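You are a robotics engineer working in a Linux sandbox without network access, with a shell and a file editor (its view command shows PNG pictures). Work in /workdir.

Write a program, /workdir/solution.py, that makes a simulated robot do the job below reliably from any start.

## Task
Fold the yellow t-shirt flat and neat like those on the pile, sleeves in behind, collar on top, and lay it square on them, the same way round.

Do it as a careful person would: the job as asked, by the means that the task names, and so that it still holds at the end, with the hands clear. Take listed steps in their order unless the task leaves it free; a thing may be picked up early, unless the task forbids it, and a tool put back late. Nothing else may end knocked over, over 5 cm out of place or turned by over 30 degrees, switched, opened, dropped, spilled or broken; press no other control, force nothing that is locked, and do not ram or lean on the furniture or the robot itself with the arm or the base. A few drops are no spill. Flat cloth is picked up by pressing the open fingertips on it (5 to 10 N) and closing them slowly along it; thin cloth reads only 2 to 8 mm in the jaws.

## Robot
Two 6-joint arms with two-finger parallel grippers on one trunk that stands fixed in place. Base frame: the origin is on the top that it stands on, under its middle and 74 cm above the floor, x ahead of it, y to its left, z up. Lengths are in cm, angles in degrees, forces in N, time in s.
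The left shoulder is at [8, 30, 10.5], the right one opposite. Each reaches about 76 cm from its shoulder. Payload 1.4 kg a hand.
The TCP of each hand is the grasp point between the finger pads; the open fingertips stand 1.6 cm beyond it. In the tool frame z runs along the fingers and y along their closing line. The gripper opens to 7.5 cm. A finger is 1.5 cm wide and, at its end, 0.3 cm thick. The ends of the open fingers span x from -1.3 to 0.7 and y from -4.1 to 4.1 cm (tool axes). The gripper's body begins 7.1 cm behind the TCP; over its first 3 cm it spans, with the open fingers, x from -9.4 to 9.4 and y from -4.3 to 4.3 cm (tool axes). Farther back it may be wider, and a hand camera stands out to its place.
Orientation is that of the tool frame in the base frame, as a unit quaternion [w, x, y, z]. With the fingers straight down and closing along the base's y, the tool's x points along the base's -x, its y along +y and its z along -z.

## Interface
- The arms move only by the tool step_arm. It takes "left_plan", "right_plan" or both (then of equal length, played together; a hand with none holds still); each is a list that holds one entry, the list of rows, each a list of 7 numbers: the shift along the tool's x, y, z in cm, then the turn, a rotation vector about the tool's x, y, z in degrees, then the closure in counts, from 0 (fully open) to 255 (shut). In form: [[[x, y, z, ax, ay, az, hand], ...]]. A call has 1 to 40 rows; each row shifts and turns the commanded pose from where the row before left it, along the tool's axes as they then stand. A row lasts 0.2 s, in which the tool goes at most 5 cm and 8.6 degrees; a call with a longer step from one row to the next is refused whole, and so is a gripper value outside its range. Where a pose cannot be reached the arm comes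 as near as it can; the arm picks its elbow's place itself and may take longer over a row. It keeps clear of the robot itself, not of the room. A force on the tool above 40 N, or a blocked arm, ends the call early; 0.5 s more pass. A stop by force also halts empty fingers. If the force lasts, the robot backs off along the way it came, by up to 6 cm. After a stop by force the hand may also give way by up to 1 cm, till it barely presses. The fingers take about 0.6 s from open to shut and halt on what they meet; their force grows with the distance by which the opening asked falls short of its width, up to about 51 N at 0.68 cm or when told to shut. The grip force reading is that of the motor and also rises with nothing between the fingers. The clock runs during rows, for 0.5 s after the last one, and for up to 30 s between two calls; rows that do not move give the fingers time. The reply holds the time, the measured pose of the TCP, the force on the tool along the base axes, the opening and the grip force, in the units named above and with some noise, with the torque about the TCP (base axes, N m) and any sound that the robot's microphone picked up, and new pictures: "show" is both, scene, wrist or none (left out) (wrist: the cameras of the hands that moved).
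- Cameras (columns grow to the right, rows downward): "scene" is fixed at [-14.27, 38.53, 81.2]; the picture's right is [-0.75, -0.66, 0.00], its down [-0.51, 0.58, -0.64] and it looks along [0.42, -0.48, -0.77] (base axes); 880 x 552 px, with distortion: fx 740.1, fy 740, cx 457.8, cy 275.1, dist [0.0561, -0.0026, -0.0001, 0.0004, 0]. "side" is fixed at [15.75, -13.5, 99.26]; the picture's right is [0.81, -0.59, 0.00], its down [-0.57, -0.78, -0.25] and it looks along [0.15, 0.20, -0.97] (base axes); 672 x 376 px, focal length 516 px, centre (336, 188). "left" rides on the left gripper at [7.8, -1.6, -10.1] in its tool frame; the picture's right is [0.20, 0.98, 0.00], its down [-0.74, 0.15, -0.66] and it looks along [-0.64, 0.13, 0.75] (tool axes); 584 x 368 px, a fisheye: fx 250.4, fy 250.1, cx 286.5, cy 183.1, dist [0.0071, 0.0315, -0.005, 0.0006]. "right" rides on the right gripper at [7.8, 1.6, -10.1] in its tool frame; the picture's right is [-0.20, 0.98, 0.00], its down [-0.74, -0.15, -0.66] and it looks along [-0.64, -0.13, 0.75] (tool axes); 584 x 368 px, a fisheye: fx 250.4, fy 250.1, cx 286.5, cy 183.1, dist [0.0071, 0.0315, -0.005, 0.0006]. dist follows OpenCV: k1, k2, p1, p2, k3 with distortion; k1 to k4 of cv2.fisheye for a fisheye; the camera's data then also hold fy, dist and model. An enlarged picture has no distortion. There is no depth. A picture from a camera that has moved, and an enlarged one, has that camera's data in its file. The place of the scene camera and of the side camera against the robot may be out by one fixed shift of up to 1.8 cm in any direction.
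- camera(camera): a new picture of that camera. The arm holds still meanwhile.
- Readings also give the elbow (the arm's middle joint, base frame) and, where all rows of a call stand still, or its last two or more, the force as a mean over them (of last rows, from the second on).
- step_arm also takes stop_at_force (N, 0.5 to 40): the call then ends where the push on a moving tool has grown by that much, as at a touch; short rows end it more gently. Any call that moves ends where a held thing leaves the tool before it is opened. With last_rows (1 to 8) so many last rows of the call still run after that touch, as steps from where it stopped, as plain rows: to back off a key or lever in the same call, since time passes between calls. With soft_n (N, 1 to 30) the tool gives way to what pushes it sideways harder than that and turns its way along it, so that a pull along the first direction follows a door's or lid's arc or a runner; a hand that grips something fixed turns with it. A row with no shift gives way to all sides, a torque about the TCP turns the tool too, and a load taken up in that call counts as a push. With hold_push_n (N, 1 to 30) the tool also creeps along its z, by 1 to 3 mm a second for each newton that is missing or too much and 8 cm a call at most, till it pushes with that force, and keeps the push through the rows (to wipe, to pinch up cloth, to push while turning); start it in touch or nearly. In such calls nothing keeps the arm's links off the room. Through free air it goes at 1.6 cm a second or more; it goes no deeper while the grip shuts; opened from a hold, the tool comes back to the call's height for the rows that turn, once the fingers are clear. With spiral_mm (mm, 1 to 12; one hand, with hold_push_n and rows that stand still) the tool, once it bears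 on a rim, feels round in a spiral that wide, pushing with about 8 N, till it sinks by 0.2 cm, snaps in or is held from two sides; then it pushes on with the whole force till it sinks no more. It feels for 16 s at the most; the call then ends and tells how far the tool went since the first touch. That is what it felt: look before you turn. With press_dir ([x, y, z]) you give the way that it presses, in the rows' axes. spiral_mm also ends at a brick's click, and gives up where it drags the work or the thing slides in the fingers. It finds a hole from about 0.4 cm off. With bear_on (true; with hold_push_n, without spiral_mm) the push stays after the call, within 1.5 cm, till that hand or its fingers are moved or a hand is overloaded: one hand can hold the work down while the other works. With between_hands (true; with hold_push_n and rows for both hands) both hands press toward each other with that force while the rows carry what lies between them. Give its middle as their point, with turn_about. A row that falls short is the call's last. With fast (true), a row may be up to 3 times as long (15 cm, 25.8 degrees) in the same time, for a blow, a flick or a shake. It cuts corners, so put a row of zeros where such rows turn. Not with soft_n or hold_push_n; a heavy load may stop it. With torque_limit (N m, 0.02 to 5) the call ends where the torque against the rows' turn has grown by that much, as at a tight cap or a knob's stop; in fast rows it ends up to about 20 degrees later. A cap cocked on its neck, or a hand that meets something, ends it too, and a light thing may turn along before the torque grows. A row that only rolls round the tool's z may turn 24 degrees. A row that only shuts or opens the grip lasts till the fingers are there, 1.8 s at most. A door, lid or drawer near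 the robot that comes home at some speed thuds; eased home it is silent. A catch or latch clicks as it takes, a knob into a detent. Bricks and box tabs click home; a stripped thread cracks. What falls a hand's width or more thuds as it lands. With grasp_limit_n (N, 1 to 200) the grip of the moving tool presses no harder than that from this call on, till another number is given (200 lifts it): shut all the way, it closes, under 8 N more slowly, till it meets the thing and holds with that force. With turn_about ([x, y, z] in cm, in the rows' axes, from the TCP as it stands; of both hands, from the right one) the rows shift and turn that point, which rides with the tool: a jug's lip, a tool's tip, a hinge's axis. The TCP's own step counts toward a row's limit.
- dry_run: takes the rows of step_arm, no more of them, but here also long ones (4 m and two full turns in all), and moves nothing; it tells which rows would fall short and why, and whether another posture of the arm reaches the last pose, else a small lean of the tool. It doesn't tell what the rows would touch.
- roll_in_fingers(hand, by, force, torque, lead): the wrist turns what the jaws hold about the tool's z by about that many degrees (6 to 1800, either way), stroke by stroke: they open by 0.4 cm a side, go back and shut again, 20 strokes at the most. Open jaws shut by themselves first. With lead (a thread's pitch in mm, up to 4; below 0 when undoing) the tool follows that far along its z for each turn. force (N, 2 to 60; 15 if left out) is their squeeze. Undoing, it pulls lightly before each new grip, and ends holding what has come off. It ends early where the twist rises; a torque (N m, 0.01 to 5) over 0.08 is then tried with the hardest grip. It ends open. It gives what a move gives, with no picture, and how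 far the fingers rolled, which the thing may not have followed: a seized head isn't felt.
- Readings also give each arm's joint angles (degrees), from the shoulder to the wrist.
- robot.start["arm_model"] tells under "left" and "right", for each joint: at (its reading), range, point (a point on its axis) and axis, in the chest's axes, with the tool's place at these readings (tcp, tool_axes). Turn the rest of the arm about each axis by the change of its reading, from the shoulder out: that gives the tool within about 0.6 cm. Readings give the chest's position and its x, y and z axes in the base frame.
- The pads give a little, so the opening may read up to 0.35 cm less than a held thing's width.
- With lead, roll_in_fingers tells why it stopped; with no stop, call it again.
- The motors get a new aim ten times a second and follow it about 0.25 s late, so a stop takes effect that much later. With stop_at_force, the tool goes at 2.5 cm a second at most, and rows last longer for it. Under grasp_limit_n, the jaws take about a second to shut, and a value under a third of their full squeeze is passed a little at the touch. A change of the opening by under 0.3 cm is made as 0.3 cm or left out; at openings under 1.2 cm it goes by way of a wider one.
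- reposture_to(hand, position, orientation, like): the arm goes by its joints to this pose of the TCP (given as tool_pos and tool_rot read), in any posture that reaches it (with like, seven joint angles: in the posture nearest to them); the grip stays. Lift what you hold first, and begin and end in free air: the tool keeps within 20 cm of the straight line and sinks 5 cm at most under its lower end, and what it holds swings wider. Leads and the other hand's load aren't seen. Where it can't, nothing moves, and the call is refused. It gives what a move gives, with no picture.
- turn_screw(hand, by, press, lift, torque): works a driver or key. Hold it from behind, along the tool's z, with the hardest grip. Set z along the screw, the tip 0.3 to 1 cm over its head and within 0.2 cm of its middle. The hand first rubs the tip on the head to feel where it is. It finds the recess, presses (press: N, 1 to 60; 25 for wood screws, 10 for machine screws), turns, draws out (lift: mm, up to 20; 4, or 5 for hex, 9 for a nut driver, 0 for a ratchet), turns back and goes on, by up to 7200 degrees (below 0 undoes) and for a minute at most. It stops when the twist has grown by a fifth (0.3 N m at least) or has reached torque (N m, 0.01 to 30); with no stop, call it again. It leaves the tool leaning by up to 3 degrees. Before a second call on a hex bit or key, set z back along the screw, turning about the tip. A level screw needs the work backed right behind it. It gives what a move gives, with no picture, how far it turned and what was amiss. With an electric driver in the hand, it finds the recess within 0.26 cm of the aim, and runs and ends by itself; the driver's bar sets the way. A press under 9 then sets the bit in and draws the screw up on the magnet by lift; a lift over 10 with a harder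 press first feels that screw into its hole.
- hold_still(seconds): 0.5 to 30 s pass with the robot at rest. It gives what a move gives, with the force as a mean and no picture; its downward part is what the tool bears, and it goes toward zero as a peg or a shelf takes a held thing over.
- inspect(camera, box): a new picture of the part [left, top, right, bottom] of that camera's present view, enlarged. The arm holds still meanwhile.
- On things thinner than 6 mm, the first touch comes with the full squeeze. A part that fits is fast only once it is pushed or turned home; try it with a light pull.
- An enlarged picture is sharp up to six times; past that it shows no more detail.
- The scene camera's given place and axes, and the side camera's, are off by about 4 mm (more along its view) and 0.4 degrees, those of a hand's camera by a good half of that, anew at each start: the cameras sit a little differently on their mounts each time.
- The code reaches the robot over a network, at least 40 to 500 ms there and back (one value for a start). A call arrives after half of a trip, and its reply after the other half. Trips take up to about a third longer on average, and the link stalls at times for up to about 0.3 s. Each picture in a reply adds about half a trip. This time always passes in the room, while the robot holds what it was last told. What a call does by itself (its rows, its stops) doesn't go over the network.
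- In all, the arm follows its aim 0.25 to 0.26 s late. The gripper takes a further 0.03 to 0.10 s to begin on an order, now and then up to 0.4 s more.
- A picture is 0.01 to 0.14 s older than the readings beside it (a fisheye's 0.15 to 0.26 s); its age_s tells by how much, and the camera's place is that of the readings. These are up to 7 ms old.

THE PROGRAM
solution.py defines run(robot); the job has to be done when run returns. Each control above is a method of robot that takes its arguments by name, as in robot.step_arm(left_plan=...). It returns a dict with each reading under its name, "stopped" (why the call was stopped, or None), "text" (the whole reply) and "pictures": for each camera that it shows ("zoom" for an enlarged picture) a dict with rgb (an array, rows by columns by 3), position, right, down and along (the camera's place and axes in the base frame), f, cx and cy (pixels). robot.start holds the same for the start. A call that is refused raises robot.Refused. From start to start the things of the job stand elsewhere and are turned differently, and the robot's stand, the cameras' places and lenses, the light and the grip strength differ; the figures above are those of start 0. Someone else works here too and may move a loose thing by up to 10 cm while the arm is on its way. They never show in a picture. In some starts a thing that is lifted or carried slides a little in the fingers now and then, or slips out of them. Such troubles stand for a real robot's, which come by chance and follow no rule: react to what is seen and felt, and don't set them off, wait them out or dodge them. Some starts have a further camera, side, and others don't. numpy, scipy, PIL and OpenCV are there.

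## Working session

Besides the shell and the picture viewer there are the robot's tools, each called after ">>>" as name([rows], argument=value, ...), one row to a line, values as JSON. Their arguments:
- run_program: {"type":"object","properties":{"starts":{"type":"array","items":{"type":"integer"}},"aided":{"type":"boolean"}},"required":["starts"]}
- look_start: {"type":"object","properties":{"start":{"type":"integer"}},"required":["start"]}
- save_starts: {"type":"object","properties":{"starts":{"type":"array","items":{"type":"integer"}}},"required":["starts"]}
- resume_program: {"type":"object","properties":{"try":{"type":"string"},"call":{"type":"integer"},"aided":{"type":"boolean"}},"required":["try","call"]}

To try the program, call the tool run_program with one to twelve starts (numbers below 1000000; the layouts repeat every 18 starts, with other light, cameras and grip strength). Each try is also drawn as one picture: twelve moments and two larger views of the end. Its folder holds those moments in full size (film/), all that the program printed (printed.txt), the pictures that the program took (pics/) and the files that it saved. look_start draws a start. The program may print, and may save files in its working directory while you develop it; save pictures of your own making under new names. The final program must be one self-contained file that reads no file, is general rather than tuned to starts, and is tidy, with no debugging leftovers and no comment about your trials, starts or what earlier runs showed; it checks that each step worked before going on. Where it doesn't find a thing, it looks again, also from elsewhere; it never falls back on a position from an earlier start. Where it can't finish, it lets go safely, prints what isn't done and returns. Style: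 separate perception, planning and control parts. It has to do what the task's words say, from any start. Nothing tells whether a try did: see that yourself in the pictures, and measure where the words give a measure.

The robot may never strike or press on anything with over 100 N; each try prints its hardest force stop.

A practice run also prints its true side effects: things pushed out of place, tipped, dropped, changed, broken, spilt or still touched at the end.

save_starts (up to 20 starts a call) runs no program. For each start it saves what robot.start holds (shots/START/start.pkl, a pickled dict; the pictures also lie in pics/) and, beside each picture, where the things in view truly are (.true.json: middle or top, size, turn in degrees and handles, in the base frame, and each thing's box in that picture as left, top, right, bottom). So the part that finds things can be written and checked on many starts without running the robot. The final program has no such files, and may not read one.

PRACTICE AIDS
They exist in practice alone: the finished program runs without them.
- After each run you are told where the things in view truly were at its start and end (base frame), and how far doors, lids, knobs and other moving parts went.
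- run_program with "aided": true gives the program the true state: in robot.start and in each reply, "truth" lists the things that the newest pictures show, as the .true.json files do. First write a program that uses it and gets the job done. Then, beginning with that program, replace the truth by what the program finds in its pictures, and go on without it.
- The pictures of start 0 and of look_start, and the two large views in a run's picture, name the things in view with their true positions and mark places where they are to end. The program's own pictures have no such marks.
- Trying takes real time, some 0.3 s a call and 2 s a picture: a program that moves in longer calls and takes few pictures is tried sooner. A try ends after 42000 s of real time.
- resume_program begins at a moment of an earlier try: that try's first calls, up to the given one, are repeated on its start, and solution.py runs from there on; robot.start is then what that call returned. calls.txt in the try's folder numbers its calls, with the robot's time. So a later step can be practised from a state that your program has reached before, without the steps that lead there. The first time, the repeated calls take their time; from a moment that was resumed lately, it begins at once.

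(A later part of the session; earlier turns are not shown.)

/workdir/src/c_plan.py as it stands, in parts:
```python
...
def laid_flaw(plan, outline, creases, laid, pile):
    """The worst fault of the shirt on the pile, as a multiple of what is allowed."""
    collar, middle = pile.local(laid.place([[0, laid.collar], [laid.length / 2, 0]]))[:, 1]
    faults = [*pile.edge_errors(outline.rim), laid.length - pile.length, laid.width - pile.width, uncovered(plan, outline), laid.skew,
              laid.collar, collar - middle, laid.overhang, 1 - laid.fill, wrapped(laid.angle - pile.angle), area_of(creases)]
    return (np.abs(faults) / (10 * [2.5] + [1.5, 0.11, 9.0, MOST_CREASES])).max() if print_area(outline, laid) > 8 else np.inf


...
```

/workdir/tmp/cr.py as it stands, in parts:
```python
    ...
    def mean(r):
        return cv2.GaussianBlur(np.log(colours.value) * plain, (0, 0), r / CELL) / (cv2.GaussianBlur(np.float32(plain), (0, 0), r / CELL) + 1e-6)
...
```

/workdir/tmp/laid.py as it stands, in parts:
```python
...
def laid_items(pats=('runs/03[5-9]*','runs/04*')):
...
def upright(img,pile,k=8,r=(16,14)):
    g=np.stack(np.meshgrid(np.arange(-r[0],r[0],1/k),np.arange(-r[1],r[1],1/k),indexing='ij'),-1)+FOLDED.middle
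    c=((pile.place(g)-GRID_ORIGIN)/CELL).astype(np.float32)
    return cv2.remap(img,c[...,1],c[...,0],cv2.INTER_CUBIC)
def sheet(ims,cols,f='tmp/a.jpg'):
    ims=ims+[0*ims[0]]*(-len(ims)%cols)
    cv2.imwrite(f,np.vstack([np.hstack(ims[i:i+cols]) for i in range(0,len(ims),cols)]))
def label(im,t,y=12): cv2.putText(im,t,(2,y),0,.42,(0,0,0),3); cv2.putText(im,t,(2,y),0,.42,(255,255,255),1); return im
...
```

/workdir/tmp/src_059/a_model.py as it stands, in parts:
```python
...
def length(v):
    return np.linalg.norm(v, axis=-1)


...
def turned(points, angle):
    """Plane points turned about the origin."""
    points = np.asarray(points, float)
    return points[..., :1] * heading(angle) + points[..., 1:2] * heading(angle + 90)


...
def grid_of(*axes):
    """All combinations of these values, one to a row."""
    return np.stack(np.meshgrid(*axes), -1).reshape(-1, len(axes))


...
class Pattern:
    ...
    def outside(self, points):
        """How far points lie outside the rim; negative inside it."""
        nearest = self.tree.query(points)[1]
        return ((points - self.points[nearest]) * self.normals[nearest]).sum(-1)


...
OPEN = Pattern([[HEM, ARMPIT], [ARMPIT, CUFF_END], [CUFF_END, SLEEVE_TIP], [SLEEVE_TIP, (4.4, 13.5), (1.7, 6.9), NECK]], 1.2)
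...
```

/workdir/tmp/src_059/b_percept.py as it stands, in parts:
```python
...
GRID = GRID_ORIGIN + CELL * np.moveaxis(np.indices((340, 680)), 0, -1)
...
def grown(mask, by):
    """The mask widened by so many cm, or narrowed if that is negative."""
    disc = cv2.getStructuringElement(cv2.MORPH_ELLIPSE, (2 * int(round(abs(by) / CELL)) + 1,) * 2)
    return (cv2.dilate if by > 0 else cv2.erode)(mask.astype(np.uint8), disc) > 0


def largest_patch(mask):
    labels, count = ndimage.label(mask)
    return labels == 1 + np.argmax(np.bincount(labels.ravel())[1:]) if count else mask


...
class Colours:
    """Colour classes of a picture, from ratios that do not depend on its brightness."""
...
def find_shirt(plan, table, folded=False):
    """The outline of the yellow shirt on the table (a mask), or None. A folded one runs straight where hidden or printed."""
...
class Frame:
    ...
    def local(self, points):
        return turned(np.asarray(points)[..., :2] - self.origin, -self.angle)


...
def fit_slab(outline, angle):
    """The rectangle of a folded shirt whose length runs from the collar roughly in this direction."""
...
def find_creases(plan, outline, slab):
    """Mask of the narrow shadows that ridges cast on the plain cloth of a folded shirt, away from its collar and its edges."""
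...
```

View /workdir/tmp/a.jpg

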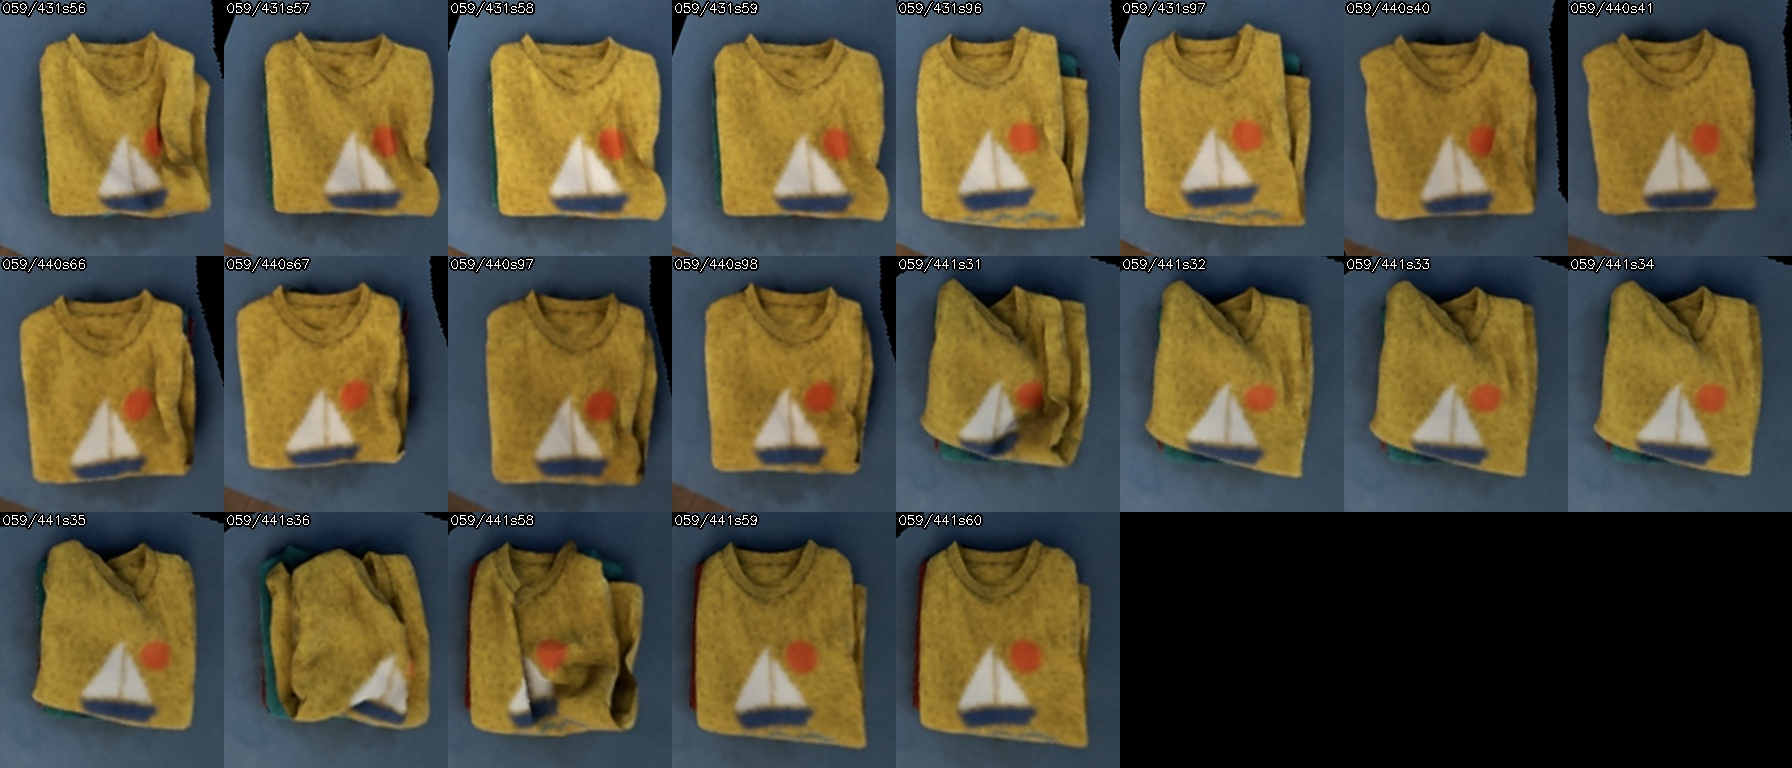

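```bash
cd /workdir && cat > tmp/g2.py <<'E'
exec(open('tmp/laid.py').read())
def resid(outline,frame,part,reach):
    axis=np.arange(-reach,reach+.01,.2); shifts=grid_of(axis,axis)
    tree=cKDTree(np.c_[frame.local(outline.rim),turned(outline.normals,-frame.angle)])
    gaps=tree.query(np.c_[OPEN.points,OPEN.normals][part]+np.c_[shifts,0*shifts][:,None])[0]
    c=np.minimum(gaps,1.2).mean(1); i=np.argmin(c+.01*length(shifts)); return shifts[i],c[i]
R=[];ims=[]
for n,p,pile,tr in laid_items(('runs/05[3-9]_*',)):
    o=find_shirt(p,pile.outside(GRID)<16,folded=True); s=fit_slab(o,pile.angle); c=find_creases(p,o,s)
    sh,r=resid(o,s,length(OPEN.points)<7.5,4.6)
    sun=grown(Colours(p.rgb).orange&o.mask,-0.5)
    sun=s.local(GRID[largest_patch(sun)].mean(0)) if sun.any() else np.zeros(2)
    fl=laid_flaw(p,o,c,s,pile)
    R.append((r,n,fl,sh,sun,upright(p.rgb[...,::-1].copy(),pile,k=7)))
R=[r for r in R if r[2]<1.45]
R.sort(key=lambda r:-r[0])
print(len(R))
for r in R: print(r[1],round(r[0],2),round(r[2],2),r[3],r[4],round(r[4][1]-r[3][1],1),end=' | ')
sheet([label(r[5],f'{r[1]} {r[0]:.2f} {r[2]:.2f}') for r in R[:27]],9)
E
python tmp/g2.py
```

```text
109
058/421s46 0.63 1.24 [ 1.2 -2. ] [13.5  1.4] 3.4 | 059/441s32 0.57 1.35 [ 0. -3.] [13.5  3.7] 6.7 | 059/441s33 0.56 1.31 [ 0.  -2.6] [13.5  3.8] 6.4 | 059/441s34 0.56 1.26 [-0.2 -2.8] [13.6  3.9] 6.7 | 059/439s24 0.56 1.0 [ 0. -1.] [14.3  3.5] 4.5 | 059/441s35 0.55 0.96 [ 0.  -2.2] [13.8  4.9] 7.1 | 059/437s25 0.54 0.99 [ 0.4 -2. ] [14.3  1.3] 3.3 | 053/342s44 0.54 1.11 [0.2 1.8] [14.4  5.6] 3.8 | 059/437s26 0.54 0.91 [ 0.2 -1.8] [14.3  1.6] 3.4 | 059/439s25 0.53 0.72 [ 0.  -0.8] [14.5  3.6] 4.4 | 059/437s27 0.53 0.88 [ 0.2 -2. ] [14.5  1.9] 3.9 | 058/421s47 0.53 0.79 [ 0.2 -1. ] [13.5  3. ] 4.0 | 056/369s01 0.51 0.96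 [ 0.2 -1.4] [14.4  2.1] 3.5 | 058/405s39 0.5 0.89 [-0.2 -0.2] [14.   3.3] 3.5 | 057/403s23 0.48 0.94 [ 0.4 -1.2] [14.5  3.6] 4.8 | 056/369s02 0.47 0.83 [ 0.2 -1. ] [14.5  3. ] 4.0 | 057/403s22 0.46 0.91 [ 0.2 -1. ] [14.2  3.3] 4.3 | 057/407s25 0.45 1.19 [ 0.  -0.2] [13.1  4. ] 4.2 | 058/405s40 0.44 0.78 [-0.2  0. ] [14.1  3.6] 3.6 | 057/407s24 0.43 0.9 [ 0.  -0.4] [13.   3.8] 4.2 | 053/344s27 0.43 0.74 [0.6 1. ] [14.3  4.3] 3.3 | 058/412s25 0.43 0.75 [ 0.  -0.8] [14.4  3.9] 4.7 | 053/344s28 0.43 0.79 [0.4 0.6] [14.3  4.5] 3.9 | 059/431s96 0.42 0.81 [ 0.2 -1.8] [13.4  2.9] 4.7 | 053/347s26 0.42 1.24 [ 1.  -1.8] [14.7  2.9] 4.7 | 053/347s27 0.42 0.91 [ 0.6 -1. ] [14.6  3.1] 4.1 | 058/412s24 0.42 0.72 [ 0.  -0.6] [14.1  3.6] 4.2 | 058/412s26 0.41 0.81 [ 0.  -0.6] [14.3  3.9] 4.5 | 059/431s97 0.4 0.83 [ 0.2 -1.6] [13.5  2.9] 4.5 | 058/417s24 0.4 0.92 [0.  0.2] [13.7  3.5] 3.3 | 059/431s57 0.39 1.33 [ 0.  -0.2] [13.7  4.4] 4.6 | 053/353s48 0.39 0.89 [-0.2 -1.4] [12.7  2.8] 4.2 | 058/417s25 0.39 0.95 [0.  0.6] [13.9  3.6] 3.0 | 053/353s49 0.39 0.83 [-0.2 -1.2] [12.7  3. ] 4.2 | 057/411s22 0.38 1.18 [-0.2  0. ] [13.9  3.1] 3.1 | 053/353s50 0.38 0.86 [ 0. -1.] [13.1  3.2] 4.2 | 059/432s19 0.38 0.89 [0. 0.] [13.4  2.4] 2.4 | 058/413s24 0.38 1.38 [-0.2 -2. ] [13.1  3.2] 5.2 | 053/343s31 0.38 1.03 [-0.4  1.4] [13.3  3.7] 2.3 | 059/431s59 0.38 1.41 [ 0.  -0.4] [13.7  4.4] 4.8 | 053/343s33 0.38 0.85 [-0.2  1.8] [13.8  4.7] 2.9 | 059/436s23 0.37 0.81 [-0.4 -0.2] [12.6  3.5] 3.7 | 059/436s25 0.37 0.45 [-0.6 -0.2] [12.9  4. ] 4.2 | 059/433s23 0.37 0.67 [-0.4  0.2] [13.2  3.3] 3.1 | 058/414s35 0.37 0.97 [-0.2 -1. ] [13.6  1.6] 2.6 | 053/343s32 0.37 1.03 [-0.4  1.6] [13.4  4.1] 2.5 | 059/432s20 0.37 0.75 [0. 0.] [13.4  2.7] 2.7 | 057/411s23 0.36 0.74 [-0.2  0.2] [14.   3.6] 3.4 | 059/433s22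 0.36 0.6 [-0.4  0.4] [13.1  3.1] 2.7 | 053/345s29 0.35 0.82 [0.  0.4] [14.6  3.8] 3.4 | 059/436s24 0.35 0.75 [-0.6  0. ] [12.9  4.1] 4.1 | 058/422s24 0.34 0.8 [ 0.2 -1. ] [13.4  3. ] 4.0 | 059/438s20 0.34 0.87 [-0.2 -0.2] [13.7  3.6] 3.8 | 053/353s24 0.34 1.02 [-0.2  0.6] [14.1  3.4] 2.8 | 053/345s31 0.34 0.6 [-0.2  0.2] [14.6  3.9] 3.7 | 053/342s43 0.34 0.71 [-0.4 -0.4] [14.2  4.5] 4.9 | 053/353s22 0.34 1.05 [0.  0.6] [14.1  3.4] 2.8 | 059/440s40 0.34 0.96 [-0.2 -0.4] [13.2  3.6] 4.0 | 053/345s30 0.34 0.7 [-0.2  0.2] [14.5  3.9] 3.7 | 058/406s21 0.34 0.94 [0. 1.] [14.  4.] 3.0 | 053/353s23 0.33 1.03 [-0.2  0.6] [14.   3.4] 2.8 | 059/440s98 0.33 0.62 [-0.4  0. ] [13.8  4.1] 4.1 | 059/430s44 0.33 0.67 [ 0.  -0.4] [14.1  4.6] 5.0 | 059/438s19 0.33 1.02 [-0.2 -0.2] [13.5  3.2] 3.4 | 058/406s22 0.33 1.02 [0.  0.8] [14.2  4.1] 3.3 | 059/441s60 0.32 0.76 [ 0.  -1.8] [14.1  2.8] 4.6 | 057/402s47 0.32 0.84 [-0.4 -1. ] [13.   3.7] 4.7 | 058/425s26 0.32 0.44 [-0.2  0.4] [14.1  3.8] 3.4 | 059/441s59 0.32 0.94 [-0.2 -1. ] [14.1  2.7] 3.7 | 058/425s25 0.32 1.28 [-0.2  0.4] [14.1  3.8] 3.4 | 053/346s24 0.31 0.73 [-0.2  0.8] [13.9  4.3] 3.5 | 057/407s52 0.31 1.41 [-0.2 -0.8] [13.9  3.4] 4.2 | 059/430s43 0.31 0.68 [ 0.  -0.2] [14.1  4.5] 4.7 | 059/440s66 0.31 1.21 [-0.4  0.6] [14.   3.5] 2.9 | 053/346s23 0.31 0.92 [-0.2  1. ] [13.9  4.2] 3.2 | 058/427s41 0.3 0.74 [-0.2 -1.2] [12.9  2.6] 3.8 | 058/422s23 0.3 0.79 [ 0. -1.] [13.4  2.9] 3.9 | 059/440s41 0.3 1.05 [-0.2  0. ] [13.4  4.1] 4.1 | 058/422s22 0.3 1.4 [ 0.2 -1. ] [13.5  2.7] 3.7 | 057/402s48 0.3 0.62 [-0.4 -1. ] [13.3  4.5] 5.5 | 059/435s39 0.3 0.96 [-0.4 -1.4] [13.2  3.2] 4.6 | 053/343s30 0.3 1.05 [-0.2  0.8] [13.1  3. ] 2.2 | 057/401s33 0.29 0.69 [-0.2 -0.2] [14.2  4.3] 4.5 | 059/440s97 0.29 1.02 [-0.4  0.2] [13.9  3.8] 3.6 | 057/407s53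 0.29 0.74 [-0.2 -0.6] [14.2  3.4] 4.0 | 057/407s54 0.29 0.78 [-0.2 -0.6] [14.3  3.4] 4.0 | 057/401s32 0.29 0.68 [-0.4 -0.6] [14.   4.2] 4.8 | 057/400s18 0.29 0.81 [-0.2 -0.2] [13.7  4.3] 4.5 | 057/400s19 0.29 0.87 [-0.2 -0.4] [13.8  4.3] 4.7 | 058/415s29 0.29 0.81 [-0.2  0. ] [14.5  3.1] 3.1 | 059/440s67 0.29 1.15 [-0.2  0.6] [13.7  3.7] 3.1 | 059/435s40 0.29 0.81 [-0.4 -1. ] [13.3  3.4] 4.4 | 058/416s22 0.28 1.33 [-0.4 -1.4] [13.4  3.9] 5.3 | 057/404s50 0.28 1.32 [-0.4  0.4] [13.8  4.7] 4.3 | 053/355s37 0.28 0.94 [-0.2 -1.8] [12.8  3.7] 5.5 | 058/427s40 0.28 0.69 [-0.2 -1. ] [12.9  2.6] 3.6 | 058/416s23 0.28 0.6 [-0.4 -1.2] [13.5  4.1] 5.3 | 053/355s38 0.28 0.92 [-0.2 -1.4] [13.   3.8] 5.2 | 053/355s39 0.28 0.9 [-0.2 -1.4] [13.   3.9] 5.3 | 058/415s28 0.27 0.83 [-0.4  0. ] [14.4  3. ] 3.0 | 057/404s51 0.27 1.26 [-0.2  0.2] [13.8  4.8] 4.6 | 053/342s42 0.27 0.76 [-0.4 -0.8] [14.1  4.3] 5.1 | 058/415s27 0.27 1.24 [-0.4 -0.6] [14.3  2.8] 3.4 | 059/434s36 0.26 0.57 [-0.2  0. ] [12.7  3. ] 3.0 | 057/409s40 0.26 1.27 [0.  0.2] [14.8  3.7] 3.5 | 057/409s41 0.25 1.29 [-0.2  0. ] [14.8  3.7] 3.7 | 059/434s35 0.24 0.69 [-0.2 -0.2] [12.5  2.6] 2.8 | 057/410s24 0.23 1.05 [-0.4 -1.2] [13.7  3.1] 4.3 | 057/410s25 0.23 0.96 [-0.2 -0.8] [14.3  4. ] 4.8 | 
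```

View /workdir/tmp/a.jpg

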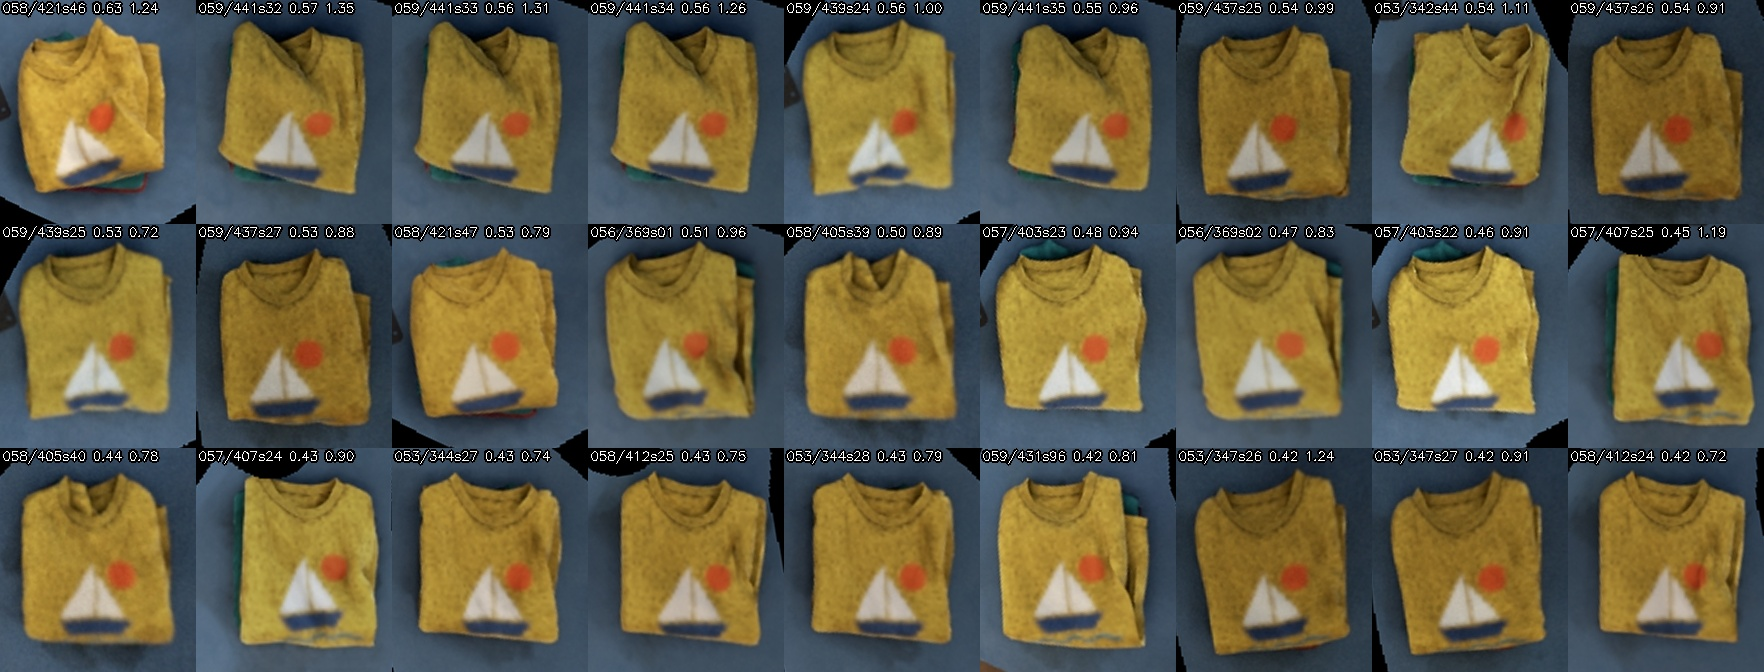

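```bash
cd /workdir && wc -l src/*.py && cat build.py && grep -n "laid_flaw" src/*.py && cat tmp/g2.py
```

```text
   254 src/a_model.py
   437 src/b_percept.py
   734 src/c_plan.py
   656 src/d_control.py
    77 src/dev.py
  2158 total
import glob,sys
src=''.join(open(f).read()+'\n' for f in sorted(glob.glob('/workdir/src/[a-d]_*.py')))
if 'final' in sys.argv:
    src=''.join(l for l in src.splitlines(True) if not l.rstrip().endswith('# dev')).rstrip()+'\n'
else:
    src+=open('/workdir/src/dev.py').read()
    for a in sys.argv[1:]: src+=open(a).read()
open('/workdir/solution.py','w').write(src)
src/c_plan.py:717:def laid_flaw(plan, outline, creases, laid, pile):
src/d_control.py:629:        flaw = laid_flaw(plan, outline, creases, laid, self.pile)
exec(open('tmp/laid.py').read())
def resid(outline,frame,part,reach):
    axis=np.arange(-reach,reach+.01,.2); shifts=grid_of(axis,axis)
    tree=cKDTree(np.c_[frame.local(outline.rim),turned(outline.normals,-frame.angle)])
    gaps=tree.query(np.c_[OPEN.points,OPEN.normals][part]+np.c_[shifts,0*shifts][:,None])[0]
    c=np.minimum(gaps,1.2).mean(1); i=np.argmin(c+.01*length(shifts)); return shifts[i],c[i]
R=[];ims=[]
for n,p,pile,tr in laid_items(('runs/05[3-9]_*',)):
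    o=find_shirt(p,pile.outside(GRID)<16,folded=True); s=fit_slab(o,pile.angle); c=find_creases(p,o,s)
    sh,r=resid(o,s,length(OPEN.points)<7.5,4.6)
    sun=grown(Colours(p.rgb).orange&o.mask,-0.5)
    sun=s.local(GRID[largest_patch(sun)].mean(0)) if sun.any() else np.zeros(2)
    fl=laid_flaw(p,o,c,s,pile)
    R.append((r,n,fl,sh,sun,upright(p.rgb[...,::-1].copy(),pile,k=7)))
R=[r for r in R if r[2]<1.45]
R.sort(key=lambda r:-r[0])
print(len(R))
for r in R: print(r[1],round(r[0],2),round(r[2],2),r[3],r[4],round(r[4][1]-r[3][1],1),end=' | ')
sheet([label(r[5],f'{r[1]} {r[0]:.2f} {r[2]:.2f}') for r in R[:27]],9)
```

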